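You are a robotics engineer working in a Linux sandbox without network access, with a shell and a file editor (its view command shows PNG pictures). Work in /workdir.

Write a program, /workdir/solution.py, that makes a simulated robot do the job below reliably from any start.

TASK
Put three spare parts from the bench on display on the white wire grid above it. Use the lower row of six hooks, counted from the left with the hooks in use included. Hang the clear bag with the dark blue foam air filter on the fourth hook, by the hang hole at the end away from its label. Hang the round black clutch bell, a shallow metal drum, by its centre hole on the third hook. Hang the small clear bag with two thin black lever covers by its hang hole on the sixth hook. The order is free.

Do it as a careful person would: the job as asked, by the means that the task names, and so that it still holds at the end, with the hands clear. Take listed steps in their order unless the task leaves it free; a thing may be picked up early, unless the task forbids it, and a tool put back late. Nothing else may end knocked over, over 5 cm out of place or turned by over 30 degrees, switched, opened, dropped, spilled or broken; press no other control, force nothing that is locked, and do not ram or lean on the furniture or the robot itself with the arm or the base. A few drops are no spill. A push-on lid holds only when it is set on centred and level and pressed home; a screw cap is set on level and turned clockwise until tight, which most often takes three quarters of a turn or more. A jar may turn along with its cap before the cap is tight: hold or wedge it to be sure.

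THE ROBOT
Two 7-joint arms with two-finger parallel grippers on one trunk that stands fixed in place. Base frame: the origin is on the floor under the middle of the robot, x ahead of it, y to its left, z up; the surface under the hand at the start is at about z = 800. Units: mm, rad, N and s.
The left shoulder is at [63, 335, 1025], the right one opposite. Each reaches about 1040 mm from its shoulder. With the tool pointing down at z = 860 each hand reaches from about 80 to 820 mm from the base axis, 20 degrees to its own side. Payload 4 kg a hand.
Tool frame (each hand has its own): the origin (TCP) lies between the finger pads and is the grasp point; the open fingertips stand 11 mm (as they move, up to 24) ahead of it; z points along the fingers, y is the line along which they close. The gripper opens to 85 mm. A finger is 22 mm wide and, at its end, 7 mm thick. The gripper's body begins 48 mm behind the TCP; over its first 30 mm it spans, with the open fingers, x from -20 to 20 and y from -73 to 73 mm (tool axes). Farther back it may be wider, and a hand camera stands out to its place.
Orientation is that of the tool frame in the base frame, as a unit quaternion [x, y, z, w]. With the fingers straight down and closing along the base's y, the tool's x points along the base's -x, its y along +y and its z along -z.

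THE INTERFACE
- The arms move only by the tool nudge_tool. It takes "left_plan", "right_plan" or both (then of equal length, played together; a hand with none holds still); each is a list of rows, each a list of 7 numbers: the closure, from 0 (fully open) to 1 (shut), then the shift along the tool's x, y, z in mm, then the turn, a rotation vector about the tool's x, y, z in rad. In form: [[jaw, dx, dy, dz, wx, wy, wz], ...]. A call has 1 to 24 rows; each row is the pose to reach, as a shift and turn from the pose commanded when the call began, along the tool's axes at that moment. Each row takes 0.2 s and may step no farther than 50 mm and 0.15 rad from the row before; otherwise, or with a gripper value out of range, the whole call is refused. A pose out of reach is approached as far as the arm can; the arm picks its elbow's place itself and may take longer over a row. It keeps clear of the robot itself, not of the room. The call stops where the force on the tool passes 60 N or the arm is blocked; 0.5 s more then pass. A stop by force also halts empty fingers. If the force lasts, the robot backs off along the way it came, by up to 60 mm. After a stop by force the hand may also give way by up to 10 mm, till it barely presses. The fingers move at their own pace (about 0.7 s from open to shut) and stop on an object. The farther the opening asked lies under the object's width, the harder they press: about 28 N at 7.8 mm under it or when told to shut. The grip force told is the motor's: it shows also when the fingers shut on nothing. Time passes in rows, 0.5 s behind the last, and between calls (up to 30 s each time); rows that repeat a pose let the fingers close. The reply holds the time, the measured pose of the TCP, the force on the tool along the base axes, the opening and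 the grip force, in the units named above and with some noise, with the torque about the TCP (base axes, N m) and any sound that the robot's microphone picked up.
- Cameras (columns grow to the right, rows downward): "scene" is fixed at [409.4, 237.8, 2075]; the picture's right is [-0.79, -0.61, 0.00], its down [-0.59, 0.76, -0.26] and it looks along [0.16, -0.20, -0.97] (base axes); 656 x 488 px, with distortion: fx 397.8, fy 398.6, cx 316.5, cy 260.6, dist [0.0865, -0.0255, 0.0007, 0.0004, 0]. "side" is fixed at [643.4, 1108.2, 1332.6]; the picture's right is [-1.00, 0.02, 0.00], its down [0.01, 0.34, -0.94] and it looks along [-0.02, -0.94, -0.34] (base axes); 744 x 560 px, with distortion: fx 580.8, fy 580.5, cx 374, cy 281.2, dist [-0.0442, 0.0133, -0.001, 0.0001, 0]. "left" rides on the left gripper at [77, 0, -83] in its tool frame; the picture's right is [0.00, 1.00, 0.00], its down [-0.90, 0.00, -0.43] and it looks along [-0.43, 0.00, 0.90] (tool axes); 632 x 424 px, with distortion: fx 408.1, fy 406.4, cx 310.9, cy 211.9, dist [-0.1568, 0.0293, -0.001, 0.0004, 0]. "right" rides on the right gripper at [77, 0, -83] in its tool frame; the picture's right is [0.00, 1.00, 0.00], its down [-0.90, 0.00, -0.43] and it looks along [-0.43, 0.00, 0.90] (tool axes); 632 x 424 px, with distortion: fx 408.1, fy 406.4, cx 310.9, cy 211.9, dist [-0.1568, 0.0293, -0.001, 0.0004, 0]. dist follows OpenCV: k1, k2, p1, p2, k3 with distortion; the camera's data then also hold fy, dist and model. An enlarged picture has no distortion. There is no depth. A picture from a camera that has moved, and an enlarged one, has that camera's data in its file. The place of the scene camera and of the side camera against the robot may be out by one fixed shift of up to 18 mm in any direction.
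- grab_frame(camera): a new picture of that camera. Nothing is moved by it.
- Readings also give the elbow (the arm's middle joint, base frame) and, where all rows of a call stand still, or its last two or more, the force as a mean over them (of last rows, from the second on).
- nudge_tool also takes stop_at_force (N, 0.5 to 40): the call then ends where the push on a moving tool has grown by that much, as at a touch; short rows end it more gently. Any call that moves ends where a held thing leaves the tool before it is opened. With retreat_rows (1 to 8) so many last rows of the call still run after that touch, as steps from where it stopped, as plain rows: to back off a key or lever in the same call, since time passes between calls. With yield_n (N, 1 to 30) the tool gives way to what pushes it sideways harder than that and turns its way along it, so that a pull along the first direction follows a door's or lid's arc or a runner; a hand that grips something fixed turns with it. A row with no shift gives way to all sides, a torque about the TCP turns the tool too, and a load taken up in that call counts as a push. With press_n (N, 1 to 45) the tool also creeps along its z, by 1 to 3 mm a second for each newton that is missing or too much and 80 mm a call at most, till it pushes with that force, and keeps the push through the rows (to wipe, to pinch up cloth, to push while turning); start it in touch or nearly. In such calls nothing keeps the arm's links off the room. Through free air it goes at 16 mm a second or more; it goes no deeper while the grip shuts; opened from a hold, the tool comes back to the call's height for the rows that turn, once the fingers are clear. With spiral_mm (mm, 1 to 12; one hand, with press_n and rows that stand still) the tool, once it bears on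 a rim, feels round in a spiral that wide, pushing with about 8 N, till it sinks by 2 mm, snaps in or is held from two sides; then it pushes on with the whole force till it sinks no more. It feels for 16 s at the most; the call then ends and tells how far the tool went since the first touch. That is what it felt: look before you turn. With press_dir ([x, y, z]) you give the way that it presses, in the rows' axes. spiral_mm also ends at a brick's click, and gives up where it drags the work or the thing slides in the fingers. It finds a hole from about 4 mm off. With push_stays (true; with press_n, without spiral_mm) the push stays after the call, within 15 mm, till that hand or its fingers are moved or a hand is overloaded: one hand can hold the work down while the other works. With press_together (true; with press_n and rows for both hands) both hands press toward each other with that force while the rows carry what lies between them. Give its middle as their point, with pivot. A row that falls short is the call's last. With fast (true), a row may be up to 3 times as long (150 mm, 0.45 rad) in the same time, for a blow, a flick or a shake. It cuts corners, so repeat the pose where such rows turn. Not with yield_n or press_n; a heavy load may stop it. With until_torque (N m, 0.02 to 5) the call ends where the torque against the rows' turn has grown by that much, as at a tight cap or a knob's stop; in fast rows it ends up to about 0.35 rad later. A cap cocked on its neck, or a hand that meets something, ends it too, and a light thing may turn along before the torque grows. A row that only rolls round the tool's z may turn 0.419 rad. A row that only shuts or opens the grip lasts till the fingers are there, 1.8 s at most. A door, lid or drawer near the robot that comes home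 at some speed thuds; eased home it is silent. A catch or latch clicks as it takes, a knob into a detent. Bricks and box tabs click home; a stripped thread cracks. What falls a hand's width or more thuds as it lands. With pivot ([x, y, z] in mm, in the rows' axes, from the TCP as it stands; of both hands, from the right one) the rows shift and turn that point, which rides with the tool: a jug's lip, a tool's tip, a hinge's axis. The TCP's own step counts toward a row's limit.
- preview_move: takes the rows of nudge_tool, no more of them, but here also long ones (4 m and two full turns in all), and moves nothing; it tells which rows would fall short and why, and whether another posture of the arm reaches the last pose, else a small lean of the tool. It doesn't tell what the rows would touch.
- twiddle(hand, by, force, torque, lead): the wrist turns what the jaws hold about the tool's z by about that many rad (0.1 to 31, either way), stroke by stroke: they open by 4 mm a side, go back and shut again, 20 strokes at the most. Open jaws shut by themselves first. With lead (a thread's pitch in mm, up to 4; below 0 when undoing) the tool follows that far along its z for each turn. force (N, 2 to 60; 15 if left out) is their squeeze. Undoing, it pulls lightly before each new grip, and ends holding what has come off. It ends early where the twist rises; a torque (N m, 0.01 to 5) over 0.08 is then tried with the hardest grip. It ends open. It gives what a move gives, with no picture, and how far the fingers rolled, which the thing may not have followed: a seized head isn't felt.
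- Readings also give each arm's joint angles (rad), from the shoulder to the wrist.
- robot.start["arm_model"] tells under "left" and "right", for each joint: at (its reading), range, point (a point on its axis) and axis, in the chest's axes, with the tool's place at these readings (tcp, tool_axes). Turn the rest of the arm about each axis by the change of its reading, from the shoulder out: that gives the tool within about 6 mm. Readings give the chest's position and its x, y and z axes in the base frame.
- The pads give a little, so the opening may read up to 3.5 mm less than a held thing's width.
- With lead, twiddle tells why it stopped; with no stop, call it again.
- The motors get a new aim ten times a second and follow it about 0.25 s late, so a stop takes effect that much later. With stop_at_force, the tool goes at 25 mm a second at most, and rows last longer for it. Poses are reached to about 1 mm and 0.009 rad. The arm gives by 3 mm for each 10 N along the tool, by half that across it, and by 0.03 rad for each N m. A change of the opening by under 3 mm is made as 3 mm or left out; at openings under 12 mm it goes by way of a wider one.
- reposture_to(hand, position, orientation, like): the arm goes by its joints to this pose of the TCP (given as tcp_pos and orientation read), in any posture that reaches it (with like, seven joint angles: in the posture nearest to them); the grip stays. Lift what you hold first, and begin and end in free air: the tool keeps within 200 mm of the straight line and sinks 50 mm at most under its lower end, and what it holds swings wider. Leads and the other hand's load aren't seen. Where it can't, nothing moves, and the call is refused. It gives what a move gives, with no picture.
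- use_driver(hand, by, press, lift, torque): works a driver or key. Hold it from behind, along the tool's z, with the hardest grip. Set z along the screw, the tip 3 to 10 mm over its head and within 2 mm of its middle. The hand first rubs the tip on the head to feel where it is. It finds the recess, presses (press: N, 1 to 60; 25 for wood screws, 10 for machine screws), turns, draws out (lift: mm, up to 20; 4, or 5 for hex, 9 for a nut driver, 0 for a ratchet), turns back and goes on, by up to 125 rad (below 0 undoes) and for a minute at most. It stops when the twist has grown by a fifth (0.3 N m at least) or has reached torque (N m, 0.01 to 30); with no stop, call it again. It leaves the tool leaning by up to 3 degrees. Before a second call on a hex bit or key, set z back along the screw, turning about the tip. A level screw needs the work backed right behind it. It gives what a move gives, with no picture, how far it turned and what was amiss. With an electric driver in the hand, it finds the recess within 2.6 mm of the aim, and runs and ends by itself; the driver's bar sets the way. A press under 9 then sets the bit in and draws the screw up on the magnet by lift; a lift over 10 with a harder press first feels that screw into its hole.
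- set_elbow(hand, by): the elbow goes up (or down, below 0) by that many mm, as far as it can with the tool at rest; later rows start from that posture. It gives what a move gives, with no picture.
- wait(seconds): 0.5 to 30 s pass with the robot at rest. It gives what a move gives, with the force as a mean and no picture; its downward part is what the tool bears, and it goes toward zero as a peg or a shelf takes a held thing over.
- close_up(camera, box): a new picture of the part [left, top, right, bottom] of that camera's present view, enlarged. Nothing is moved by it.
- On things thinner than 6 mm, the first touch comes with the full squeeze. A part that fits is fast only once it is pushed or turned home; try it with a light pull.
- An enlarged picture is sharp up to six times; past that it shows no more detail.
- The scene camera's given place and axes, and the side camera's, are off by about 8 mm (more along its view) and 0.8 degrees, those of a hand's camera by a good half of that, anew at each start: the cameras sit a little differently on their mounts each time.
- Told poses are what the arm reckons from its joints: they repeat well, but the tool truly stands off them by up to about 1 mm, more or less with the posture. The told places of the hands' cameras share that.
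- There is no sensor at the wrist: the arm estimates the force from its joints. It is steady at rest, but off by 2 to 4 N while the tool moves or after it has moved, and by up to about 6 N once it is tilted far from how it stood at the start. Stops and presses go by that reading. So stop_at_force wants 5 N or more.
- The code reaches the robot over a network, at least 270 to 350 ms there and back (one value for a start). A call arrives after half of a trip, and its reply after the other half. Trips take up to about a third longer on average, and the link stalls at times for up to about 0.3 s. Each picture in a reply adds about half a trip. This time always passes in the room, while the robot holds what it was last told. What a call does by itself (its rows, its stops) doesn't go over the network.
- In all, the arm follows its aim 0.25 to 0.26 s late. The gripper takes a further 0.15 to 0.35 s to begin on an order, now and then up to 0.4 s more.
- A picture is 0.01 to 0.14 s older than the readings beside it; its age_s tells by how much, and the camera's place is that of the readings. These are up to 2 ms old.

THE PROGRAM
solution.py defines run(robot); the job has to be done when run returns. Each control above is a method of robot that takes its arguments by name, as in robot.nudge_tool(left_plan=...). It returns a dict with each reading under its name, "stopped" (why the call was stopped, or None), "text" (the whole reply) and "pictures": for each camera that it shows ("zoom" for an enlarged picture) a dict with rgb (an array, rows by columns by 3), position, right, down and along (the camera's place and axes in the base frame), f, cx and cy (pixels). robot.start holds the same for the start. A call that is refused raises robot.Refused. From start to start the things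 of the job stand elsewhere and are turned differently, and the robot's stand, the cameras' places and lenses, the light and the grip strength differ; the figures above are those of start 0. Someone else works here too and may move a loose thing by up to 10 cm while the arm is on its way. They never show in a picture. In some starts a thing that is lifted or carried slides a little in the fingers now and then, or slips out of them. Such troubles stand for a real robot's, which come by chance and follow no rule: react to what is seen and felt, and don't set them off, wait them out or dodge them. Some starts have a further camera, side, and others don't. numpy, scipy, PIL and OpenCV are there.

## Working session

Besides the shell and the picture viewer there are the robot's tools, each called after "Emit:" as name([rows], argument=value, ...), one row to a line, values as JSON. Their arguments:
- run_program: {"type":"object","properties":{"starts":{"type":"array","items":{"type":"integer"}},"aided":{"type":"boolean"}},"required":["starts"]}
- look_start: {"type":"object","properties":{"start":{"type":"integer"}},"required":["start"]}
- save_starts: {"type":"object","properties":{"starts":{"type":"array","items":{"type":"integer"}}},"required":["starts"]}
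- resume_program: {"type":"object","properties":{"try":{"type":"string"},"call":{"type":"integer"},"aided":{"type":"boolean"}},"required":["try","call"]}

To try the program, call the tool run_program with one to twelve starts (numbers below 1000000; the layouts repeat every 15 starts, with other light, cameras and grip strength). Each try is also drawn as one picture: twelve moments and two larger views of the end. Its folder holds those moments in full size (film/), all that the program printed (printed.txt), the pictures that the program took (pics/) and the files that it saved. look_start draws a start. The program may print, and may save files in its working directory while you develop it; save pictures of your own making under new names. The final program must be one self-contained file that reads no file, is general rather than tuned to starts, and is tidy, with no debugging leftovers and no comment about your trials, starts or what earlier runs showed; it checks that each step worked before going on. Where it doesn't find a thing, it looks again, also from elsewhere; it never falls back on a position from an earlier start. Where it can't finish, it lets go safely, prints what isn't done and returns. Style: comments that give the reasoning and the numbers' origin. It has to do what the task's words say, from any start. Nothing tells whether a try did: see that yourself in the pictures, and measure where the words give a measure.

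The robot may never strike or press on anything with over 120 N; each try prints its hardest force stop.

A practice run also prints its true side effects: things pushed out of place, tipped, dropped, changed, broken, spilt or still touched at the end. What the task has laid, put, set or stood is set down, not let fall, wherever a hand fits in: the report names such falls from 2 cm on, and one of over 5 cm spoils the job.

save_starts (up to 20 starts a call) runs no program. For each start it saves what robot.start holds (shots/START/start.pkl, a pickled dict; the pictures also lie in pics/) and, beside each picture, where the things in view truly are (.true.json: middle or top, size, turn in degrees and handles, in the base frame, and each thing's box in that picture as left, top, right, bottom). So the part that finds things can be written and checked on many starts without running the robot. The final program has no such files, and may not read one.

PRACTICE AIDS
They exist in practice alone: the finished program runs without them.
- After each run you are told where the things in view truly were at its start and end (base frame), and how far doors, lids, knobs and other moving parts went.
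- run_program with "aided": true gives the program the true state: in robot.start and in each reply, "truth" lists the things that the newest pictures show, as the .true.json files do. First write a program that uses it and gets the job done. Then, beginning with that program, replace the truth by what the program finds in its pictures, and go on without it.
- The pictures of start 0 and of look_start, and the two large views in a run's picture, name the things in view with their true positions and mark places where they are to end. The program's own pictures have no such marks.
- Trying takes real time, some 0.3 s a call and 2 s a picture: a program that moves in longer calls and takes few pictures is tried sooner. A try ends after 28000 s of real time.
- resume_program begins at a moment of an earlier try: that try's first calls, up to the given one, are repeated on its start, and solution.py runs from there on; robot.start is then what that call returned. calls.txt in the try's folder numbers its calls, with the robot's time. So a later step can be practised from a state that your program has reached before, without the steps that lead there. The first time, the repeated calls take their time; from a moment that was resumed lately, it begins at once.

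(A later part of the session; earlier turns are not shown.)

Emit:
run_program(starts=[300,301,302,303,304,305,306,307,308,309,310,311])

```text
start 300: the program ran to its end; ended at 444 s after 211 calls; force stops 0; side effects: none; picture: runs/038_start300/film.png
truly, at the start (base frame, mm): air filter pack middle [546.0, 310.0, 808.0], turned -90.0 degrees; fourth lower bench hook top [980.0, 75.0, 1130.0], turned -90.0 degrees; clutch bell middle [331.0, 458.0, 812.0], turned 50.0 degrees; third lower bench hook top [980.0, 225.0, 1130.0], turned -90.0 degrees; lever cover pack middle [322.0, -79.0, 808.0], turned -111.0 degrees; sixth lower bench hook top [980.0, -225.0, 1130.0], turned -90.0 degrees
truly, at the end (base frame, mm): air filter pack middle [964.0, 75.0, 1027.0], turned -90.0 degrees; fourth lower bench hook top [980.0, 75.0, 1130.0], turned -90.0 degrees; clutch bell middle [962.0, 224.0, 1123.0], turned 90.0 degrees; third lower bench hook top [980.0, 225.0, 1130.0], turned -90.0 degrees; lever cover pack middle [965.0, -225.0, 1065.0], turned -90.0 degrees; sixth lower bench hook top [980.0, -225.0, 1130.0], turned -90.0 degrees; front brake pad pack middle [557.0, 456.0, 805.0], turned -87.0 degrees; bearing pack middle [549.0, 609.0, 806.0], turned -93.0 degrees; indicator bulb middle [650.0, -476.0, 832.0], turned 180.0 degrees; indicator bulb middle [650.0, -511.0, 832.0], turned 180.0 degrees; blackened bulb middle [650.0, -546.0, 832.0], turned 180.0 degrees; bulb rack middle [650.0, -530.0, 812.0], turned 180.0 degrees; stock slip pad middle [525.0, 780.0, 804.0], turned -87.0 degrees
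truly, parts that move: plugs drawer slides from 0 (shut) to 330 (open) mm: 0 at the start, 0 to 0 on the way, 0 at the end; sundries drawer slides from 0 (shut) to 330 (open) mm: 0 at the start, 0 to 0 on the way, 0 at the end; degreaser spray bottle trigger turns from 0 (shut) to 20 (open) degrees: -0 at the start, -0 to -0 on the way, -0 at the end; tester power switch turns from -12 (shut) to 12 (open) degrees: -12 at the start, -12 to -12 on the way, -12 at the end; test button slides from 0 (shut) to 4 (open) mm: -0 at the start, -0 to -0 on the way, -0 at the end; brakes drawer slides from 0 (shut) to 330 (open) mm: 0 at the start, 0 to 0 on the way, 0 at the end
the bag with the air filter: seen hanging on hook 4
the clutch bell: it no longer lay under the hand
the clutch bell: it was not in the fingers
the clutch bell: seen hanging on hook 3
the bag of lever covers: seen hanging on hook 6

start 301: the program ran to its end; ended at 360 s after 175 calls; force stops 0; side effects: none; picture: runs/038_start301/film.png
truly, at the start (base frame, mm): air filter pack middle [498.0, 310.0, 808.0], turned -90.0 degrees; fourth lower bench hook top [980.0, 75.0, 1130.0], turned -90.0 degrees; clutch bell middle [315.0, 276.0, 812.0], turned -17.0 degrees; third lower bench hook top [980.0, 225.0, 1130.0], turned -90.0 degrees; lever cover pack middle [426.0, 17.0, 808.0], turned -96.0 degrees; sixth lower bench hook top [980.0, -225.0, 1130.0], turned -90.0 degrees
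truly, at the end (base frame, mm): air filter pack middle [964.0, 75.0, 1027.0], turned -90.0 degrees; fourth lower bench hook top [980.0, 75.0, 1130.0], turned -90.0 degrees; clutch bell middle [947.0, 225.0, 1123.0], turned -92.0 degrees; third lower bench hook top [980.0, 225.0, 1130.0], turned -90.0 degrees; lever cover pack middle [965.0, -225.0, 1065.0], turned -90.0 degrees; sixth lower bench hook top [980.0, -225.0, 1130.0], turned -90.0 degrees; front brake pad pack middle [509.0, 456.0, 805.0], turned -87.0 degrees; bearing pack middle [501.0, 609.0, 806.0], turned -93.0 degrees; indicator bulb middle [650.0, -476.0, 832.0], turned 180.0 degrees; indicator bulb middle [650.0, -511.0, 832.0], turned 180.0 degrees; blackened bulb middle [650.0, -546.0, 832.0], turned 180.0 degrees; bulb rack middle [650.0, -530.0, 812.0], turned 180.0 degrees; stock slip pad middle [477.0, 780.0, 804.0], turned -87.0 degrees
truly, parts that move: plugs drawer slides from 0 (shut) to 330 (open) mm: 0 at the start, 0 to 0 on the way, 0 at the end; sundries drawer slides from 0 (shut) to 330 (open) mm: 0 at the start, 0 to 0 on the way, 0 at the end; degreaser spray bottle trigger turns from 0 (shut) to 20 (open) degrees: -0 at the start, -0 to -0 on the way, -0 at the end; tester power switch turns from -12 (shut) to 12 (open) degrees: -12 at the start, -12 to -12 on the way, -12 at the end; test button slides from 0 (shut) to 4 (open) mm: -0 at the start, -0 to -0 on the way, -0 at the end
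the bag with the air filter: seen hanging on hook 4
the clutch bell: seen hanging on hook 3
the bag of lever covers: seen hanging on hook 6

start 302: the program ran to its end; ended at 371 s after 176 calls; force stops 0; side effects: none; picture: runs/038_start302/film.png
truly, at the start (base frame, mm): air filter pack middle [625.0, 360.0, 808.0], turned -90.0 degrees; fourth lower bench hook top [1030.0, 125.0, 1130.0], turned -90.0 degrees; clutch bell middle [401.0, 407.0, 812.0], turned -115.0 degrees; third lower bench hook top [1030.0, 275.0, 1130.0], turned -90.0 degrees; lever cover pack middle [371.0, 181.0, 808.0], turned -10.0 degrees; sixth lower bench hook top [1030.0, -175.0, 1130.0], turned -90.0 degrees
truly, at the end (base frame, mm): air filter pack middle [1015.0, 125.0, 1027.0], turned -90.0 degrees; fourth lower bench hook top [1030.0, 125.0, 1130.0], turned -90.0 degrees; clutch bell middle [1011.0, 275.0, 1123.0], turned -89.0 degrees; third lower bench hook top [1030.0, 275.0, 1130.0], turned -90.0 degrees; lever cover pack middle [1015.0, -175.0, 1065.0], turned -90.0 degrees; sixth lower bench hook top [1030.0, -175.0, 1130.0], turned -90.0 degrees; front brake pad pack middle [636.0, 506.0, 805.0], turned -87.0 degrees; blackened bulb middle [700.0, -497.0, 832.0], turned 180.0 degrees; indicator bulb middle [700.0, -462.0, 832.0], turned 180.0 degrees; indicator bulb middle [700.0, -427.0, 832.0], turned 180.0 degrees; bearing pack middle [628.0, 659.0, 806.0], turned -93.0 degrees; bulb rack middle [700.0, -480.0, 812.0], turned 180.0 degrees
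truly, parts that move: plugs drawer slides from 0 (shut) to 330 (open) mm: 0 at the start, 0 to 0 on the way, 0 at the end; sundries drawer slides from 0 (shut) to 330 (open) mm: 0 at the start, 0 to 0 on the way, 0 at the end; tester power switch turns from -12 (shut) to 12 (open) degrees: -12 at the start, -12 to -12 on the way, -12 at the end; degreaser spray bottle trigger turns from 0 (shut) to 20 (open) degrees: -0 at the start, -0 to -0 on the way, -0 at the end; test button slides from 0 (shut) to 4 (open) mm: -0 at the start, -0 to -0 on the way, -0 at the end
the bag with the air filter: seen hanging on hook 4
the clutch bell: seen hanging on hook 3
the bag of lever covers: seen hanging on hook 6

start 303: the program ran to its end; ended at 425 s after 187 calls; force stops 0; side effects: none; picture: runs/038_start303/film.png
truly, at the start (base frame, mm): air filter pack middle [624.0, 269.0, 808.0], turned 93.0 degrees; fourth lower bench hook top [980.0, 25.0, 1130.0], turned -90.0 degrees; clutch bell middle [305.0, 363.0, 812.0], turned 163.0 degrees; third lower bench hook top [980.0, 175.0, 1130.0], turned -90.0 degrees; lever cover pack middle [383.0, 54.0, 808.0], turned -81.0 degrees; sixth lower bench hook top [980.0, -275.0, 1130.0], turned -90.0 degrees
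truly, at the end (base frame, mm): air filter pack middle [965.0, 25.0, 1027.0], turned -90.0 degrees; fourth lower bench hook top [980.0, 25.0, 1130.0], turned -90.0 degrees; clutch bell middle [961.0, 174.0, 1123.0], turned 90.0 degrees; third lower bench hook top [980.0, 175.0, 1130.0], turned -90.0 degrees; lever cover pack middle [964.0, -275.0, 1065.0], turned -90.0 degrees; sixth lower bench hook top [980.0, -275.0, 1130.0], turned -90.0 degrees; bearing pack middle [578.0, 559.0, 806.0], turned -93.0 degrees; front brake pad pack middle [586.0, 406.0, 805.0], turned -87.0 degrees; indicator bulb middle [650.0, -526.0, 832.0], turned 180.0 degrees; indicator bulb middle [650.0, -561.0, 832.0], turned 180.0 degrees; blackened bulb middle [650.0, -596.0, 832.0], turned 180.0 degrees; bulb rack middle [650.0, -580.0, 812.0], turned 180.0 degrees
truly, parts that move: sundries drawer slides from 0 (shut) to 330 (open) mm: 0 at the start, 0 to 0 on the way, 0 at the end; plugs drawer slides from 0 (shut) to 330 (open) mm: 0 at the start, 0 to 0 on the way, 0 at the end; brakes drawer slides from 0 (shut) to 330 (open) mm: 0 at the start, 0 to 0 on the way, 0 at the end; degreaser spray bottle trigger turns from 0 (shut) to 20 (open) degrees: -0 at the start, -0 to -0 on the way, -0 at the end; tester power switch turns from -12 (shut) to 12 (open) degrees: -12 at the start, -12 to -12 on the way, -12 at the end; test button slides from 0 (shut) to 4 (open) mm: -0 at the start, -0 to -0 on the way, -0 at the end
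the bag with the air filter: it no longer lay under the hand
the bag with the air filter: seen hanging on hook 4
the clutch bell: seen hanging on hook 3
the bag of lever covers: seen hanging on hook 6

start 304: the program ran to its end; ended at 363 s after 173 calls; force stops 0; side effects: none; picture: runs/038_start304/film.png
truly, at the start (base frame, mm): air filter pack middle [517.0, 310.0, 808.0], turned -90.0 degrees; fourth lower bench hook top [980.0, 75.0, 1130.0], turned -90.0 degrees; clutch bell middle [293.0, 363.0, 812.0], turned 15.0 degrees; third lower bench hook top [980.0, 225.0, 1130.0], turned -90.0 degrees; lever cover pack middle [383.0, -109.0, 808.0], turned -11.0 degrees; sixth lower bench hook top [980.0, -225.0, 1130.0], turned -90.0 degrees
truly, at the end (base frame, mm): air filter pack middle [965.0, 75.0, 1027.0], turned -90.0 degrees; fourth lower bench hook top [980.0, 75.0, 1130.0], turned -90.0 degrees; clutch bell middle [961.0, 224.0, 1123.0], turned 91.0 degrees; third lower bench hook top [980.0, 225.0, 1130.0], turned -90.0 degrees; lever cover pack middle [965.0, -225.0, 1065.0], turned -90.0 degrees; sixth lower bench hook top [980.0, -225.0, 1130.0], turned -90.0 degrees; front brake pad pack middle [528.0, 456.0, 805.0], turned -87.0 degrees; bearing pack middle [520.0, 609.0, 806.0], turned -93.0 degrees; indicator bulb middle [650.0, -476.0, 832.0], turned 180.0 degrees; indicator bulb middle [650.0, -511.0, 832.0], turned 180.0 degrees; blackened bulb middle [650.0, -546.0, 832.0], turned 180.0 degrees; bulb rack middle [650.0, -530.0, 812.0], turned 180.0 degrees; stock slip pad middle [496.0, 780.0, 804.0], turned -87.0 degrees
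truly, parts that move: plugs drawer slides from 0 (shut) to 330 (open) mm: 0 at the start, 0 to 0 on the way, 0 at the end; sundries drawer slides from 0 (shut) to 330 (open) mm: 0 at the start, 0 to 0 on the way, 0 at the end; degreaser spray bottle trigger turns from 0 (shut) to 20 (open) degrees: -0 at the start, -0 to -0 on the way, -0 at the end; tester power switch turns from -12 (shut) to 12 (open) degrees: -12 at the start, -12 to -12 on the way, -12 at the end; test button slides from 0 (shut) to 4 (open) mm: -0 at the start, -0 to -0 on the way, -0 at the end
the bag with the air filter: seen hanging on hook 4
the clutch bell: seen hanging on hook 3
the bag of lever covers: seen hanging on hook 6

start 305: the program ran to its end; ended at 368 s after 176 calls; force stops 0; side effects: none; picture: runs/038_start305/film.png
truly, at the start (base frame, mm): air filter pack middle [621.0, 330.0, 808.0], turned -90.0 degrees; fourth lower bench hook top [980.0, 75.0, 1130.0], turned -90.0 degrees; clutch bell middle [429.0, 431.0, 812.0], turned 124.0 degrees; third lower bench hook top [980.0, 225.0, 1130.0], turned -90.0 degrees; lever cover pack middle [400.0, -109.0, 808.0], turned -14.0 degrees; sixth lower bench hook top [980.0, -225.0, 1130.0], turned -90.0 degrees
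truly, at the end (base frame, mm): air filter pack middle [965.0, 75.0, 1027.0], turned -90.0 degrees; fourth lower bench hook top [980.0, 75.0, 1130.0], turned -90.0 degrees; clutch bell middle [961.0, 225.0, 1123.0], turned 90.0 degrees; third lower bench hook top [980.0, 225.0, 1130.0], turned -90.0 degrees; lever cover pack middle [965.0, -225.0, 1065.0], turned -90.0 degrees; sixth lower bench hook top [980.0, -225.0, 1130.0], turned -90.0 degrees; indicator bulb middle [650.0, -476.0, 832.0], turned -180.0 degrees; indicator bulb middle [650.0, -511.0, 832.0], turned -180.0 degrees; blackened bulb middle [650.0, -546.0, 832.0], turned -180.0 degrees; front brake pad pack middle [632.0, 477.0, 805.0], turned -87.0 degrees; bulb rack middle [650.0, -530.0, 812.0], turned 180.0 degrees; bearing pack middle [624.0, 629.0, 806.0], turned -93.0 degrees
truly, parts that move: plugs drawer slides from 0 (shut) to 330 (open) mm: 0 at the start, 0 to 0 on the way, 0 at the end; sundries drawer slides from 0 (shut) to 330 (open) mm: 0 at the start, 0 to 0 on the way, 0 at the end; tester power switch turns from -12 (shut) to 12 (open) degrees: -12 at the start, -12 to -12 on the way, -12 at the end; degreaser spray bottle trigger turns from 0 (shut) to 20 (open) degrees: -0 at the start, -0 to -0 on the way, -0 at the end; test button slides from 0 (shut) to 4 (open) mm: -0 at the start, -0 to -0 on the way, -0 at the end
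the bag with the air filter: seen hanging on hook 4
the clutch bell: seen hanging on hook 3
the bag of lever covers: seen hanging on hook 6

start 306: the program ran to its end; ended at 389 s after 184 calls; force stops 0; side effects: none; picture: runs/038_start306/film.png
truly, at the start (base frame, mm): air filter pack middle [623.0, 260.0, 808.0], turned -90.0 degrees; fourth lower bench hook top [1030.0, 25.0, 1130.0], turned -90.0 degrees; clutch bell middle [486.0, 42.0, 812.0], turned -166.0 degrees; third lower bench hook top [1030.0, 175.0, 1130.0], turned -90.0 degrees; lever cover pack middle [421.0, -134.0, 808.0], turned 86.0 degrees; sixth lower bench hook top [1030.0, -275.0, 1130.0], turned -90.0 degrees
truly, at the end (base frame, mm): air filter pack middle [1015.0, 25.0, 1027.0], turned -90.0 degrees; fourth lower bench hook top [1030.0, 25.0, 1130.0], turned -90.0 degrees; clutch bell middle [1011.0, 175.0, 1123.0], turned -90.0 degrees; third lower bench hook top [1030.0, 175.0, 1130.0], turned -90.0 degrees; lever cover pack middle [1016.0, -275.0, 1065.0], turned -90.0 degrees; sixth lower bench hook top [1030.0, -275.0, 1130.0], turned -90.0 degrees; bearing pack middle [626.0, 559.0, 806.0], turned -93.0 degrees; front brake pad pack middle [634.0, 407.0, 805.0], turned -87.0 degrees; indicator bulb middle [700.0, -526.0, 832.0], turned -180.0 degrees; indicator bulb middle [700.0, -561.0, 832.0], turned -180.0 degrees; blackened bulb middle [700.0, -596.0, 832.0], turned -180.0 degrees; bulb rack middle [700.0, -580.0, 812.0], turned 180.0 degrees; stock slip pad middle [602.0, 730.0, 804.0], turned -87.0 degrees; brakes drawer middle [493.0, 581.0, 679.0], slid to 0.0 (shut 0.0, open 330.0); sundries drawer middle [493.0, -381.0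, 679.0], slid to 0.0 (shut 0.0, open 330.0)
truly, parts that move: sundries drawer slides from 0 (shut) to 330 (open) mm: 0 at the start, 0 to 0 on the way, 0 at the end; plugs drawer slides from 0 (shut) to 330 (open) mm: 0 at the start, 0 to 0 on the way, 0 at the end; brakes drawer slides from 0 (shut) to 330 (open) mm: 0 at the start, 0 to 0 on the way, 0 at the end; degreaser spray bottle trigger turns from 0 (shut) to 20 (open) degrees: -0 at the start, -0 to -0 on the way, -0 at the end; tester power switch turns from -12 (shut) to 12 (open) degrees: -12 at the start, -12 to -12 on the way, -12 at the end
the bag with the air filter: seen hanging on hook 4
the clutch bell: it no longer lay under the hand
the clutch bell: seen hanging on hook 3
the bag of lever covers: seen hanging on hook 6

start 307: the program ran to its end; ended at 400 s after 197 calls; force stops 0; side effects: none; picture: runs/038_start307/film.png
truly, at the start (base frame, mm): air filter pack middle [532.0, 310.0, 808.0], turned -90.0 degrees; fourth lower bench hook top [980.0, 75.0, 1130.0], turned -90.0 degrees; clutch bell middle [340.0, 463.0, 812.0], turned 45.0 degrees; third lower bench hook top [980.0, 225.0, 1130.0], turned -90.0 degrees; lever cover pack middle [350.0, -64.0, 808.0], turned -52.0 degrees; sixth lower bench hook top [980.0, -225.0, 1130.0], turned -90.0 degrees
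truly, at the end (base frame, mm): air filter pack middle [966.0, 75.0, 1027.0], turned -90.0 degrees; fourth lower bench hook top [980.0, 75.0, 1130.0], turned -90.0 degrees; clutch bell middle [962.0, 225.0, 1123.0], turned 90.0 degrees; third lower bench hook top [980.0, 225.0, 1130.0], turned -90.0 degrees; lever cover pack middle [964.0, -225.0, 1065.0], turned -90.0 degrees; sixth lower bench hook top [980.0, -225.0, 1130.0], turned -90.0 degrees; front brake pad pack middle [543.0, 456.0, 805.0], turned -87.0 degrees; bearing pack middle [535.0, 609.0, 806.0], turned -93.0 degrees; indicator bulb middle [650.0, -476.0, 832.0], turned 180.0 degrees; indicator bulb middle [650.0, -511.0, 832.0], turned 180.0 degrees; blackened bulb middle [650.0, -546.0, 832.0], turned 180.0 degrees; bulb rack middle [650.0, -530.0, 812.0], turned 180.0 degrees; stock slip pad middle [511.0, 780.0, 804.0], turned -87.0 degrees
truly, parts that move: plugs drawer slides from 0 (shut) to 330 (open) mm: 0 at the start, 0 to 0 on the way, 0 at the end; sundries drawer slides from 0 (shut) to 330 (open) mm: 0 at the start, 0 to 0 on the way, 0 at the end; degreaser spray bottle trigger turns from 0 (shut) to 20 (open) degrees: -0 at the start, -0 to -0 on the way, -0 at the end; tester power switch turns from -12 (shut) to 12 (open) degrees: -12 at the start, -12 to -12 on the way, -12 at the end; test button slides from 0 (shut) to 4 (open) mm: -0 at the start, -0 to -0 on the way, -0 at the end
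the bag with the air filter: seen hanging on hook 4
the clutch bell: seen hanging on hook 3
the bag of lever covers: it did not get to the grid
the bag of lever covers: seen hanging on hook 6

start 308: the program ran to its end; ended at 574 s after 250 calls; force stops 0; side effects: none; picture: runs/038_start308/film.png
truly, at the start (base frame, mm): air filter pack middle [520.0, 360.0, 808.0], turned -90.0 degrees; fourth lower bench hook top [980.0, 125.0, 1130.0], turned -90.0 degrees; clutch bell middle [312.0, 379.0, 812.0], turned 71.0 degrees; third lower bench hook top [980.0, 275.0, 1130.0], turned -90.0 degrees; lever cover pack middle [430.0, 44.0, 808.0], turned 170.0 degrees; sixth lower bench hook top [980.0, -175.0, 1130.0], turned -90.0 degrees
truly, at the end (base frame, mm): air filter pack middle [965.0, 125.0, 1027.0], turned -90.0 degrees; fourth lower bench hook top [980.0, 125.0, 1130.0], turned -90.0 degrees; clutch bell middle [961.0, 275.0, 1123.0], turned 90.0 degrees; third lower bench hook top [980.0, 275.0, 1130.0], turned -90.0 degrees; lever cover pack middle [965.0, -175.0, 1065.0], turned -90.0 degrees; sixth lower bench hook top [980.0, -175.0, 1130.0], turned -90.0 degrees; front brake pad pack middle [531.0, 507.0, 805.0], turned -87.0 degrees; bearing pack middle [523.0, 659.0, 806.0], turned -93.0 degrees; blackened bulb middle [650.0, -496.0, 832.0], turned -180.0 degrees; indicator bulb middle [650.0, -461.0, 832.0], turned -180.0 degrees; indicator bulb middle [650.0, -426.0, 832.0], turned -180.0 degrees; bulb rack middle [650.0, -480.0, 812.0], turned 180.0 degrees; 743 drive belt pack middle [561.0, 211.0, 811.0], turned -83.0 degrees
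truly, parts that move: plugs drawer slides from 0 (shut) to 330 (open) mm: 0 at the start, 0 to 0 on the way, 0 at the end; sundries drawer slides from 0 (shut) to 330 (open) mm: 0 at the start, 0 to 0 on the way, 0 at the end; tester power switch turns from -12 (shut) to 12 (open) degrees: -12 at the start, -12 to -12 on the way, -12 at the end; degreaser spray bottle trigger turns from 0 (shut) to 20 (open) degrees: -0 at the start, -0 to -0 on the way, -0 at the end; test button slides from 0 (shut) to 4 (open) mm: -0 at the start, -0 to -0 on the way, -0 at the end
the bag with the air filter: seen hanging on hook 4
the clutch bell: it no longer lay under the hand
the clutch bell: seen hanging on hook 3
the bag of lever covers: it was not in the fingers
the bag of lever covers: it was not in the fingers
the bag of lever covers: it was not in the fingers
the bag of lever covers: seen hanging on hook 6

start 309: the program ran to its end; ended at 400 s after 187 calls; force stops 0; side effects: none; picture: runs/038_start309/film.png
truly, at the start (base frame, mm): air filter pack middle [526.0, 260.0, 808.0], turned -90.0 degrees; fourth lower bench hook top [980.0, 25.0, 1130.0], turned -90.0 degrees; clutch bell middle [380.0, 32.0, 812.0], turned 164.0 degrees; third lower bench hook top [980.0, 175.0, 1130.0], turned -90.0 degrees; lever cover pack middle [316.0, -174.0, 808.0], turned 169.0 degrees; sixth lower bench hook top [980.0, -275.0, 1130.0], turned -90.0 degrees
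truly, at the end (base frame, mm): air filter pack middle [965.0, 25.0, 1027.0], turned -90.0 degrees; fourth lower bench hook top [980.0, 25.0, 1130.0], turned -90.0 degrees; clutch bell middle [962.0, 175.0, 1123.0], turned -90.0 degrees; third lower bench hook top [980.0, 175.0, 1130.0], turned -90.0 degrees; lever cover pack middle [964.0, -275.0, 1065.0], turned -90.0 degrees; sixth lower bench hook top [980.0, -275.0, 1130.0], turned -90.0 degrees; bearing pack middle [529.0, 559.0, 806.0], turned -93.0 degrees; front brake pad pack middle [537.0, 406.0, 805.0], turned -87.0 degrees; indicator bulb middle [650.0, -526.0, 832.0], turned 180.0 degrees; indicator bulb middle [650.0, -561.0, 832.0], turned 180.0 degrees; blackened bulb middle [650.0, -596.0, 832.0], turned 180.0 degrees; bulb rack middle [650.0, -580.0, 812.0], turned 180.0 degrees; sundries drawer middle [443.0, -382.0, 679.0], slid to 0.0 (shut 0.0, open 330.0)
truly, parts that move: sundries drawer slides from 0 (shut) to 330 (open) mm: 0 at the start, 0 to 0 on the way, 0 at the end; plugs drawer slides from 0 (shut) to 330 (open) mm: 0 at the start, 0 to 0 on the way, 0 at the end; brakes drawer slides from 0 (shut) to 330 (open) mm: 0 at the start, 0 to 0 on the way, 0 at the end; degreaser spray bottle trigger turns from 0 (shut) to 20 (open) degrees: -0 at the start, -0 to -0 on the way, -0 at the end; tester power switch turns from -12 (shut) to 12 (open) degrees: -12 at the start, -12 to -12 on the way, -12 at the end; test button slides from 0 (shut) to 4 (open) mm: -0 at the start, -0 to -0 on the way, -0 at the end
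the bag with the air filter: seen hanging on hook 4
the clutch bell: it no longer lay under the hand
the clutch bell: seen hanging on hook 3
the bag of lever covers: seen hanging on hook 6

start 310: the program ran to its end; ended at 367 s after 176 calls; force stops 0; side effects: none; picture: runs/038_start310/film.png
truly, at the start (base frame, mm): air filter pack middle [521.0, 260.0, 808.0], turned -90.0 degrees; fourth lower bench hook top [980.0, 25.0, 1130.0], turned -90.0 degrees; clutch bell middle [329.0, 297.0, 812.0], turned -92.0 degrees; third lower bench hook top [980.0, 175.0, 1130.0], turned -90.0 degrees; lever cover pack middle [297.0, -284.0, 808.0], turned -13.0 degrees; sixth lower bench hook top [980.0, -275.0, 1130.0], turned -90.0 degrees; 743 drive belt pack middle [562.0, 111.0, 811.0], turned -83.0 degrees
truly, at the end (base frame, mm): air filter pack middle [965.0, 25.0, 1027.0], turned -90.0 degrees; fourth lower bench hook top [980.0, 25.0, 1130.0], turned -90.0 degrees; clutch bell middle [962.0, 174.0, 1123.0], turned -91.0 degrees; third lower bench hook top [980.0, 175.0, 1130.0], turned -90.0 degrees; lever cover pack middle [965.0, -275.0, 1065.0], turned -90.0 degrees; sixth lower bench hook top [980.0, -275.0, 1130.0], turned -90.0 degrees; bearing pack middle [524.0, 559.0, 806.0], turned -93.0 degrees; front brake pad pack middle [532.0, 406.0, 805.0], turned -87.0 degrees; indicator bulb middle [650.0, -526.0, 832.0], turned 180.0 degrees; indicator bulb middle [650.0, -561.0, 832.0], turned 180.0 degrees; blackened bulb middle [650.0, -596.0, 832.0], turned 180.0 degrees; stock slip pad middle [500.0, 730.0, 804.0], turned -87.0 degrees; bulb rack middle [650.0, -580.0, 812.0], turned 180.0 degrees; sundries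 drawer middle [443.0, -382.0, 679.0], slid to 0.0 (shut 0.0, open 330.0)
truly, parts that move: sundries drawer slides from 0 (shut) to 330 (open) mm: 0 at the start, 0 to 0 on the way, 0 at the end; plugs drawer slides from 0 (shut) to 330 (open) mm: 0 at the start, 0 to 0 on the way, 0 at the end; brakes drawer slides from 0 (shut) to 330 (open) mm: 0 at the start, 0 to 0 on the way, 0 at the end; degreaser spray bottle trigger turns from 0 (shut) to 20 (open) degrees: -0 at the start, -0 to -0 on the way, -0 at the end; tester power switch turns from -12 (shut) to 12 (open) degrees: -12 at the start, -12 to -12 on the way, -12 at the end; test button slides from 0 (shut) to 4 (open) mm: -0 at the start, -0 to -0 on the way, -0 at the end
the bag with the air filter: seen hanging on hook 4
the clutch bell: seen hanging on hook 3
the bag of lever covers: seen hanging on hook 6

start 311: the program ran to its end; ended at 450 s after 221 calls; force stops 0; side effects: none; picture: runs/038_start311/film.png
truly, at the start (base frame, mm): air filter pack middle [524.0, 310.0, 808.0], turned -90.0 degrees; fourth lower bench hook top [980.0, 75.0, 1130.0], turned -90.0 degrees; clutch bell middle [317.0, 320.0, 812.0], turned -47.0 degrees; third lower bench hook top [980.0, 225.0, 1130.0], turned -90.0 degrees; lever cover pack middle [353.0, 116.0, 808.0], turned -33.0 degrees; sixth lower bench hook top [980.0, -225.0, 1130.0], turned -90.0 degrees
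truly, at the end (base frame, mm): air filter pack middle [964.0, 75.0, 1027.0], turned -90.0 degrees; fourth lower bench hook top [980.0, 75.0, 1130.0], turned -90.0 degrees; clutch bell middle [962.0, 225.0, 1123.0], turned -90.0 degrees; third lower bench hook top [980.0, 225.0, 1130.0], turned -90.0 degrees; lever cover pack middle [965.0, -225.0, 1065.0], turned -90.0 degrees; sixth lower bench hook top [980.0, -225.0, 1130.0], turned -90.0 degrees; front brake pad pack middle [535.0, 456.0, 805.0], turned -87.0 degrees; bearing pack middle [527.0, 609.0, 806.0], turned -93.0 degrees; indicator bulb middle [650.0, -476.0, 832.0], turned 180.0 degrees; indicator bulb middle [650.0, -511.0, 832.0], turned 180.0 degrees; blackened bulb middle [650.0, -546.0, 832.0], turned 180.0 degrees; bulb rack middle [650.0, -530.0, 812.0], turned 180.0 degrees; stock slip pad middle [503.0, 780.0, 804.0], turned -87.0 degrees
truly, parts that move: plugs drawer slides from 0 (shut) to 330 (open) mm: 0 at the start, 0 to 0 on the way, 0 at the end; sundries drawer slides from 0 (shut) to 330 (open) mm: 0 at the start, 0 to 0 on the way, 0 at the end; degreaser spray bottle trigger turns from 0 (shut) to 20 (open) degrees: -0 at the start, -0 to -0 on the way, -0 at the end; tester power switch turns from -12 (shut) to 12 (open) degrees: -12 at the start, -12 to -12 on the way, -12 at the end; test button slides from 0 (shut) to 4 (open) mm: -0 at the start, -0 to -0 on the way, -0 at the end
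the bag with the air filter: seen hanging on hook 4
the clutch bell: it was not in the fingers
the clutch bell: seen hanging on hook 3
the bag of lever covers: it slid toward the fingertips
the bag of lever covers: seen hanging on hook 6
```

```bash
cd /workdir; python3 dev/stats.py '038_*'; echo; grep -n -A14 "Bell_thread\|Bell_look_in_hand" runs/038_start301/log.txt | tail -32 | cut -c1-220
```

```text
start300 F h0.92 s0.83 q0.41 F4 [-28.4 13.8][-34.1 17.4] 8.3/-0 0.6/12 STOP[-5.2 0.1 4.2] | B h0.98 s0.95 q0.46 F7 [ 3.7 15.7][ 2.2 17.2] 2.1/21 moved DROP[350. 395. 903.] | C h0.86 s0.87 q0.46 F6 [-0.3 23.5][-1.9 25.9] 0.4/12 
start301 F h0.86 s0.92 q0.37 F5 [-28.1 13.8][-33.7 23. ] 0.6/12  | B h0.95 s0.95 q0.43 F4 [ 3.7 16.6] 1.6/21 STOP[-13.7  0.1  7. ] | C h0.91 s0.9 q0.46 F4 [-0.6 23.6][-2.5 26.5] 0.5/12 
start302 F h0.92 s0.93 q0.37 F3 [-27.2 14.1] 0.2/12  | B h0.98 s0.96 q0.4 F5 [ 3.8 16.5] 1.7/21  | C h0.9 s0.92 q0.62 F4 [ 0.9 23.5] 0.3/12 
start303 F h0.96 s0.92 q0.44 F6 [-27.6 13.7] 0.7/12 moved | B h0.95 s0.92 q0.47 F6 [ 3.7 15.4] 1.4/21  | C h0.92 s0.76 q0.4 F4 [-0.7 24.5] 0.4/11 
start304 F h0.95 s0.92 q0.4 F4 [-27.6 14.1] 0.8/12  | B h0.95 s0.97 q0.44 F5 [ 4.3 16.8] 1.1/21  | C h0.87 s0.94 q0.51 F4 [ 0.5 23.4] 0.6/11 
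start305 F h0.89 s0.81 q0.4 F5 [-26.9 13.9] 0.7/11  | B h0.99 s0.92 q0.45 F7 [ 3.6 15.5] 1.6/21  | C h0.87 s0.96 q0.49 F9 [-0.5 23.6] 0.4/12 
start306 F h0.92 s0.97 q0.48 F5 [-27.9 13.8] 0.8/12  | B h0.98 s0.93 q0.5 F6 [ 4.1 16.1] 1.8/21 moved | C h0.88 s0.9 q0.4 F5 [ 0.4 23.6] 0.8/12 
start307 F h0.91 s0.91 q0.39 F5 [-27.4 16.8][-33.9 18.2] 0.9/12  | B h0.91 s0.95 q0.44 F4 [ 3.2 15.6] 1.4/21  | C h0.92 s0.74 q0.5 F4 [-0.5 24.2] 0.7/12 DROP[ 716. -151. 1014.]
start308 F h0.92 s0.91 q0.32 F5 [-27.7 13.8] 0.8/12  | B h0.88 s0.96 q0.38 F4 [ 3.9 16.5][-0.4 24.8] 2.2/21 moved | C h0.94 s0.96 q0.67 F4 [-0.1 23.6] 0.8/12 DROP[430. 45. 905.] DROP[416. 37. 905.] DROP[416. 37. 905.] DROP[428. 12. 910.]
start309 F h0.92 s0.92 q0.45 F4 [-28.8 13.9] 0.9/12  | B h0.99 s0.84 q0.48 F5 [ 4.2 16.1] 1.3/21 moved | C h0.9 s0.93 q0.45 F4 [ 0.7 23.4] 0.4/11 
start310 F h0.84 s0.92 q0.43 F3 [-27.7 13.8] 0.5/12  | B h0.94 s0.91 q0.47 F4 [ 4. 15.8] 1.3/21  | C h0.91 s0.89 q0.45 F4 [-0.6 23.6] 0.5/12 
start311 F h0.97 s0.89 q0.4 F8 [-28.2 13.8][-31.7 19.5] 2.0/13  | B h0.94 s0.94 q0.43 F6 [ 4. 16.1] 0.8/21 DROP[313. 320. 903.] | C h0.91 s0.93 q0.44 F5 [-0. 23.7][ 0. 26.8][-0.7 23.7][-3.8 25.6] 0.2/12 DROP[483.  2. 931.]

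192-  . l t 230.7 [580. 310. 930.] e [1.  0.1 0.1] F [-1.1, 0.2, -2.8] w 22.0 q -0.52 0.88 -1.15 1.39 0.80 1.37 -0.63  
193:   pic v043_Bell_look_in_hand
194-   fit BellBeforeWall [584.6 310.  913.4][-0.2 -1.6 -0.2] share 0.97 moved [-0.4  0.  -0.1][ 0.1  0.4 -0. ]
195-   fit BellBeforeWall [584.6 310.  913.4][-0.2 -1.6 -0.2] share 0.97 moved [-0.7  0.  -1.1][ 0.1  0.4 -0. ]
196-  = see_in_hand [ 3.6 -0.  16.7] hole [ 3.7 -0.  19.7] turn [ 0.1 -1.6 -0. ] 
197- = carry None  cpu 0.3
198-   . l t 234.5 [ 870.4  224.4 1155.7] e [ 0.9 -0.4  0.3] F [-0.5, -1.2, -2.7] w 22.0 q -0.23 0.76 -0.89 1.21 1.60 0.64 -1.21  
199:    pic v044_Bell_look_in_hand
200-    fit BellBeforeWall [ 887.8  224.1 1152.4][  0.2 -66.6   0.1] share 0.98 moved [-0.3  0.   0.1][ 0.   0.4 -0. ]
201-    fit BellBeforeWall [ 887.8  224.1 1152.4][  0.2 -66.6   0.1] share 0.98 moved [-0.6  0.  -0.9][ 0.   0.4 -0. ]
202-   = see_in_hand [ 3.7 -0.  16.5] hole [ 3.8 -0.  19.5] turn [ 0.  -1.6 -0. ] 
203-   . l t 236.2 [ 883.4  224.4 1150.5] e [ 0.4 -0.   0.9] F [-1.5, -1.8, -2.0] w 22.0 q -0.22 0.81 -0.92 1.14 1.56 0.67 -1.12  
204:    pic v045_Bell_look_in_hand
205-    fit BellBeforeWall [ 900.2  224.2 1147.7][ -0.1 -65.    0.3] share 0.95 moved [-0. -0.  0.][ 0.  0. -0.]
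206-    fit BellBeforeWall [ 900.2  224.2 1147.7][ -0.1 -65.    0.3] share 0.95 moved [-0. -0.  0.][ 0.  0. -0.]
207-   = see_in_hand [ 3.7 -0.  16.5] hole [ 3.7 -0.  19.5] turn [ 0.1 -1.6 -0. ] 
208-   . l t 241.8 [ 910.9  224.4 1135. ] e [ 0.4  0.4 -0.3] F [0.9, 0.9, -3.1] w 22.0 q -0.19 0.87 -0.90 1.05 1.55 0.66 -1.07  
209:    pic v046_Bell_look_in_hand
210-    fit BellBeforeWall [ 927.9  224.2 1131.8][ -0.  -65.    0.3] share 1.00 moved [-0.  0. -0.][ 0.  0. -0.]
211-    fit BellBeforeWall [ 927.9  224.2 1131.8][ -0.  -65.    0.3] share 1.00 moved [-0.5  0.  -0.8][ 0.  0. -0.]
212-   = see_in_hand [ 3.7 -0.  16.5] hole [ 3.7 -0.  19.5] turn [ 0.1 -1.5 -0. ] 
213-   = wire_in_hole (1.62, 21.2)  cpu 0.0
214-  = thread ([ 930.   224.4 1127.6], [ 3.7 -0.  16.5][-179.9   -0.     2.4])  cpu 0.5
215-  . l t 245.6 [ 944.3  224.4 1120.9] e [-13.7   0.1   7. ] F [-0.7, -3.4, 2.6] w 22.0 q -0.22 0.98 -0.87 1.29 2.62 0.72 -2.04 stopped in row 12 (left hand): the force on the tool changed by as much as  
216-  . l t 247.6 [ 930.6  224.5 1127.9] e [ 0.   0.  -0.1] F [-1.5, -4.0, 0.7] w 35.6 q -0.22 0.98 -0.86 1.29 2.62 0.71 -2.03  
217- = hang None  cpu 0.5
218- . l t 250.0 [ 900.7  224.5 1130.5] e [-0.6 -0.9 -3.2] F [0.0, -0.8, 0.2] w 35.6 q -0.26 0.94 -0.89 1.42 2.65 0.80 -2.09  
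219-  . l t 252.3 [ 781.2  224.4 1134.3] e [-0.8  0.5 -2.9] F [0.4, -1.9, 1.3] w 35.6 q -0.35 0.62 -0.92 1.69 2.13 0.68 -1.89  
220-  . l t 254.1 [ 781.2  224.4 1134.3] e [-0.7  0.2 -3.5] F [0.7, -2.8, 1.0] w 85.1 q -0.35 0.62 -0.92 1.69 2.13 0.68 -1.89  
221-  pic v047_Bell_hangs
222-  fit Bell [ 940.6  224.9 1126.7][ -0.2 -91.9  -0.2] share 0.97 moved [ 7.6  0.5 15.4][-0.3 -1.9  0. ]
223-  = wire_in_hole (0.88, 31.8)  cpu 0.0
```

```bash
cd /workdir; grep -n -B6 -A12 "did not get to the grid" runs/038_start307/log.txt | head -30 | cut -c1-230; echo; grep -n -B4 "not in the fingers" runs/038_start308/log.txt | cut -c1-230
```

```text
302-   pic v063_Covers_look_in_hand
303-   fit Covers [ 579.6 -179.9  906.4][ 0.1 -0.1  0.1] share 0.98 moved [ 0.3  0.1 -0.4][-0.   0.1 -0.2]
304-   fit Covers [ 579.6 -179.9  906.4][ 0.1 -0.1  0.1] share 0.98 moved [ 0.1  0.1 -0.4][-0.   0.1 -0.2]
305-  = see_in_hand [-0.4 -0.1 23.6] hole [60.2  0.1 23.8] turn [-0.   0.1 -0.2] 
306- = carry None  cpu 0.5
307-   . r t 327.8 [ 859.4 -224.9 1085. ] e [-143.8   74.   -71.1] F [1.1, 1.1, -1.2] w 6.4 q -0.17 0.70 -0.95 1.55 1.40 0.85 -1.32 stopped in row 7 (right hand): the held thing left the tool; the commanded  ['heard: thud']
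308:   EXC thread Trouble('it did not get to the grid')
309:  EXC hang Trouble('it did not get to the grid')
310-  . r t 329.0 [ 715.6 -150.9 1013.9] e [0. 0. 0.] F [1.0, 1.0, -1.0] w 0.0 q -0.17 0.70 -0.95 1.55 1.39 0.85 -1.32  
311-  . r t 330.8 [ 715.6 -150.9 1013.9] e [0. 0. 0.] F [0.7, 0.9, -0.9] w 52.8 q -0.17 0.70 -0.95 1.55 1.39 0.85 -1.32  
312-  . r t 332.6 [ 715.6 -150.9 1013.9] e [0. 0. 0.] F [0.7, 0.9, -1.0] w 85.2 q -0.17 0.70 -0.95 1.55 1.39 0.85 -1.32  
313- = let_go None  cpu 0.0
314-  . r t 334.6 [ 720.  -150.9 1100. ] e [0.1 0.  0.2] F [0.3, 0.9, -1.1] w 85.2 q -0.19 0.69 -1.11 1.29 1.19 1.09 -1.01  
315-   pic v064_Covers_spot
316-   fit Covers [ 733.3 -170.4  813.6][ 0.2 -0.1  1. ] share 0.99 moved [-0.5  0.9  5.6][ 0.2 -0.1 -0.5]
317-   fit Covers [ 736.3 -170.3  811.2][   3.1    0.1 -178.1] share 0.79 moved [-1.  -0.9  3.2][-0.1  2.   0.4]
318-   fit Covers [ 752.6 -169.7  819.1][-0.1 -0.7  1.1] share 0.56 moved [ 2.4 -0.  11.1][-0.2 -0.7 -0.4]
319-   fit Covers [ 754.6 -169.7  816.4][   1.4    0.3 -178.1] share 0.47 moved [-4.3  0.   8.4][-0.2  0.9  0.4]
320-   fit Covers [ 735.4 -170.4  813.1][-0.2 14.7  0.2] share 0.79 moved [-1.3 -1.1 -9. ][ -0.  -21.3   1.6]
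321-   fit Covers [ 750.5 -169.8  816.1][ -54.6   -6.6 -170. ] share 0.73 moved [-0.   0.4  2.4][4.4 0.4 1.4]

351-  . r t 363.9 [430.2  45.4 830.6] e [ 0.2 -0.3  1.1] F [-0.3, -2.4, 2.1] w 39.9 q 0.19 1.19 -1.36 1.49 1.17 1.40 2.92  
352-  . r t 365.8 [430.2  45.4 905.6] e [-0.1  0.  -0.4] F [-1.3, -2.1, 0.1] w 28.8 q 0.19 1.09 -1.43 1.40 1.08 1.52 2.98 stopped in row 4 (right hand): the held thing left the tool; the commanded  
353- = pick [ 0.  -0.  23.2][180.   0.   0.]  cpu 0.2
354-   pic v070_Covers_look_in_hand
355:   EXC look_in_hand Trouble('it was not in the fingers')
356:  EXC carry Trouble('it was not in the fingers')
--
426-  . r t 419.5 [415.2  37.1 830.6] e [0.1 0.7 0.8] F [0.1, -2.3, 1.8] w 39.9 q 0.20 1.10 -1.25 1.55 1.07 1.30 2.85  
427-  . r t 421.5 [415.2  37.1 905.6] e [ 0.6  0.1 -0.4] F [-1.2, -1.0, -1.2] w 22.5 q 0.19 1.00 -1.31 1.46 0.96 1.42 2.92 stopped in row 4 (right hand): the held thing left the tool; the commanded  
428- = pick [ 0.  -0.  23.2][180.   0.   0.]  cpu 0.2
429-   pic v077_Covers_look_in_hand
430:   EXC look_in_hand Trouble('it was not in the fingers')
431:  EXC carry Trouble('it was not in the fingers')
--
506-   fit Covers [385.4  42.  882.1][  0.    0.2 -97.5] share 0.98 moved [ 0.1  0.  -0.3][-0.3 -0.2  0.1]
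507-  = see_in_hand [-0.1 -0.  23.6] hole [60.5 -0.1 23.4] turn [-0.3 -0.2  0.1] 
508-  . r t 482.3 [ 580. -180.  930.] e [-152.4  192.   -20.5] F [1.4, -1.8, 0.8] w 0.0 q 0.13 0.96 -1.28 1.49 0.93 1.39 2.29 stopped (right hand): the held thing left the tool; the commanded pose is n 
509-   pic v085_Covers_look_in_hand
510:   EXC look_in_hand Trouble('it was not in the fingers')
511:  EXC carry Trouble('it was not in the fingers')
```

```bash
cd /workdir; for s in 300 301 304 305 307 311 302 303; do echo == $s; awk '/= thread/{n++; c=3} c>0 && / \. /{print n, $0; c--}' runs/038_start$s/log.txt | awk '$1==2' | cut -c1-150 | head -2; done; grep -n "stopped in row 12" runs/038_start301/log.txt; grep -n "row 12" runs/038_start301/calls.txt | head
```

```text
== 300
2   . l t 323.9 [ 944.   224.8 1121.7] e [-0.6 -0.2  0.9] F [2.5, -0.8, -5.3] w 21.3 q -0.21 1.02 -0.87 1.25 2.68 0.73 -2.05  
2   . l t 326.3 [ 944.   224.8 1121.7] e [-0.4 -0.2 -0.3] F [0.2, -1.7, -3.0] w 34.7 q -0.21 1.02 -0.87 1.25 2.68 0.73 -2.05  
== 301
2   . l t 245.6 [ 944.3  224.4 1120.9] e [-13.7   0.1   7. ] F [-0.7, -3.4, 2.6] w 22.0 q -0.22 0.98 -0.87 1.29 2.62 0.72 -2.04 stopped in row 12 (lef
2   . l t 247.6 [ 930.6  224.5 1127.9] e [ 0.   0.  -0.1] F [-1.5, -4.0, 0.7] w 35.6 q -0.22 0.98 -0.86 1.29 2.62 0.71 -2.03  
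== 304
2   . l t 254.1 [ 944.7  225.5 1120. ] e [ 0.3 -0.4  1.3] F [-0.4, -0.7, -1.3] w 21.5 q -0.21 1.02 -0.86 1.24 2.65 0.70 -2.04  
2   . l t 255.8 [ 944.7  225.5 1120. ] e [ 0.1 -0.4 -0.1] F [-0.8, 0.1, -0.9] w 35.2 q -0.21 1.02 -0.86 1.24 2.66 0.71 -2.05  
== 305
2   . l t 253.1 [ 945.1  225.4 1121.1] e [-0.3 -0.3  1.8] F [-0.5, 1.8, 1.0] w 21.1 q -0.21 1.01 -0.86 1.23 2.64 0.70 -2.04  
2   . l t 255.2 [ 945.1  225.4 1121.1] e [-0.3 -0.3  1.6] F [-1.2, 1.2, -0.2] w 35.1 q -0.21 1.01 -0.86 1.23 2.65 0.70 -2.04  
== 307
2   . l t 244.9 [ 945.9  224.9 1121.5] e [-0.  -0.7  0.8] F [1.0, 1.4, -1.0] w 21.6 q -0.21 1.03 -0.87 1.24 2.69 0.72 -2.06  
2   . l t 246.6 [ 945.9  224.9 1121.5] e [-0.  -0.8 -0. ] F [0.7, 1.6, 0.1] w 35.2 q -0.21 1.03 -0.87 1.24 2.69 0.72 -2.06  
== 311
2   . l t 282.4 [ 945.4  224.4 1121. ] e [ 0.5 -0.1  0.3] F [-3.4, -0.7, 1.8] w 21.1 q -0.21 1.03 -0.87 1.24 2.69 0.73 -2.05  
2   . l t 283.8 [ 945.4  224.4 1121. ] e [ 0.5 -0.   0.4] F [-2.4, -0.3, 2.8] w 34.7 q -0.21 1.03 -0.87 1.24 2.69 0.73 -2.05  
== 302
2   . l t 248.5 [ 994.5  274.  1120.7] e [0.1 0.  1.1] F [-1.4, 2.1, -1.6] w 21.6 q -0.25 1.11 -0.91 1.02 2.65 0.54 -1.91  
2   . l t 250.1 [ 994.5  274.  1120.7] e [0.1 0.  0.1] F [-1.3, 2.5, -0.2] w 35.2 q -0.25 1.11 -0.92 1.02 2.65 0.54 -1.92  
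== 303
2   . l t 307.5 [ 945.1  173.1 1121.9] e [-0.1  0.5  0.7] F [-3.5, 2.3, -2.3] w 21.7 q -0.08 1.02 -0.79 1.19 2.61 0.75 -2.06  
2   . l t 309.1 [ 945.1  173.1 1121.9] e [-0.1  0.2 -0.1] F [-3.7, 2.3, -0.7] w 35.1 q -0.08 1.02 -0.79 1.19 2.61 0.75 -2.06  
215:  . l t 245.6 [ 944.3  224.4 1120.9] e [-13.7   0.1   7. ] F [-0.7, -3.4, 2.6] w 22.0 q -0.22 0.98 -0.87 1.29 2.62 0.72 -2.04 stopped in row 12 (left hand): the force on the tool changed by as much as  
```

```bash
cd /workdir; cat dev/drops.py | head -30; python3 dev/stats.py '0[23]*_start8' '0[123]*_start23' '0[23]*_start113' '030_start203' 2>/dev/null | awk -F'|' '{print substr($1,1,10),$NF}'; sed -n 340,352p runs/038_start308/log.txt | cut -c1-200;  sed -n 420,427p runs/038_start308/log.txt | cut -c1-200
```

```text
import re,sys,glob,numpy as np
for pat in sys.argv[1:]:
  for d in sorted(glob.glob(f'/workdir/runs/{pat}'),key=lambda s:int(s.split('start')[1])):
    L=open(d+'/log.txt').read().split('\n'); part=''; bend=None; tp=0; home=None
    for i,l in enumerate(L):
        m=re.search(r'pic v\d+_(Filter|Bell|Covers)',l)
        if m: part=m[1]
        m=re.search(r'= measure_hook \[(.*?)\]',l)
        if m: bend=np.array(m[1].split(),float)
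        m=re.search(r'^ *\. \w t (\S+)',l)
        if m: t=float(m[1])
        if '= pick' in l or 'EXC pick' in l: tp=t
        if 'left the tool' in l:
            m=re.search(r'\[(.*?)\] e \[(.*?)\]',l); at=np.array(m[1].split(),float)+np.array(m[2].split(),float)
            land=next((re.search(r'TRUE (\[.*?\]) yaw (\S+) tilt (\S+)',x).groups() for x in L[i:] if re.search(r'= (search|let_go).*TRUE',x)),None)
            print(d.split('/')[-1][4:],part,'at',at.round(),'lands',land,'hook',bend[:2].round())
start23 F   C h0.9 s0.93 q0.81 F4 [-5. 27.9] 0.9/12 DROP[479. -61. 891.]
 = choose_grasp [ 0.   0.  21.4][180.   0.   0.]  cpu 0.0
  . r t 356.4 [430.2  45.3 861.8] e [ 0.4  0.1 -0.4] F [-1.1, -2.7, -0.2] w 51.9 q 0.19 1.16 -1.40 1.45 1.14 1.46 2.95  
   pic v068_Covers_still_there
   fit Covers [430.2  44.8 808. ][   0.    -0.3 -100.5] share 0.98 moved [-0.6  0.1 -0.6][ 0.2 -0.1 -0. ]
  = still_there [430.2  44.8 808. ][  -0.    -0.  -100.5]  cpu 0.1
  . r t 358.0 [430.2  44.8 851.4] e [-0.4  0.8 -1. ] F [-1.4, -2.1, 0.6] w 51.9 q 0.19 1.17 -1.38 1.47 1.15 1.44 2.94  
  . r t 360.0 [430.2  44.8 815.4] e [-0.   0.6 13.9] F [-0.5, -1.2, 1.8] w 52.5 q 0.20 1.19 -1.35 1.49 1.17 1.40 2.92 stopped in row 4 (right hand): the force on the tool changed by as much as  
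   pic v069_Covers_still_there
   fit Covers [430.   44.9 807.9][   0.2   -0.1 -100.4] share 0.98 moved [-0.  -0.2 -0.1][0.2 0.1 0.1]
  = still_there [430.   44.9 807.9][  -0.    -0.  -100.4]  cpu 0.1
  . r t 361.6 [430.2  45.4 830.6] e [-0.2  0.1 -0.3] F [-0.8, -0.5, 0.6] w 52.5 q 0.20 1.19 -1.35 1.49 1.17 1.40 2.92  
  . r t 363.9 [430.2  45.4 830.6] e [ 0.2 -0.3  1.1] F [-0.3, -2.4, 2.1] w 39.9 q 0.19 1.19 -1.36 1.49 1.17 1.40 2.92  
  . r t 365.8 [430.2  45.4 905.6] e [-0.1  0.  -0.4] F [-1.3, -2.1, 0.1] w 28.8 q 0.19 1.09 -1.43 1.40 1.08 1.52 2.98 stopped in row 4 (right hand): the held thing left the tool; the commanded  
  . r t 413.6 [415.2  37.3 851.6] e [ 0.  -0.5 -0. ] F [-0.7, -1.9, -1.1] w 52.5 q 0.19 1.07 -1.27 1.53 1.04 1.33 2.86  
  . r t 415.8 [415.2  37.3 815.6] e [ 0.  -0.2 13.7] F [-0.5, -1.8, 1.1] w 52.5 q 0.20 1.10 -1.24 1.55 1.07 1.29 2.85 stopped in row 5 (right hand): the force on the tool changed by as much as  
   pic v076_Covers_still_there
   fit Covers [415.1  37.2 808. ][   0.3   -0.3 -105.4] share 0.97 moved [ 0.1 -0.  -0.3][0.4 0.1 0. ]
  = still_there [415.1  37.2 808. ][  -0.    -0.  -105.4]  cpu 0.1
  . r t 417.4 [415.2  37.1 830.6] e [-0.1  0.2 -0.4] F [0.8, -1.7, -0.3] w 52.5 q 0.20 1.10 -1.24 1.55 1.07 1.29 2.85  
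  . r t 419.5 [415.2  37.1 830.6] e [0.1 0.7 0.8] F [0.1, -2.3, 1.8] w 39.9 q 0.20 1.10 -1.25 1.55 1.07 1.30 2.85  
  . r t 421.5 [415.2  37.1 905.6] e [ 0.6  0.1 -0.4] F [-1.2, -1.0, -1.2] w 22.5 q 0.19 1.00 -1.31 1.46 0.96 1.42 2.92 stopped in row 4 (right hand): the held thing left the tool; the commanded  
```

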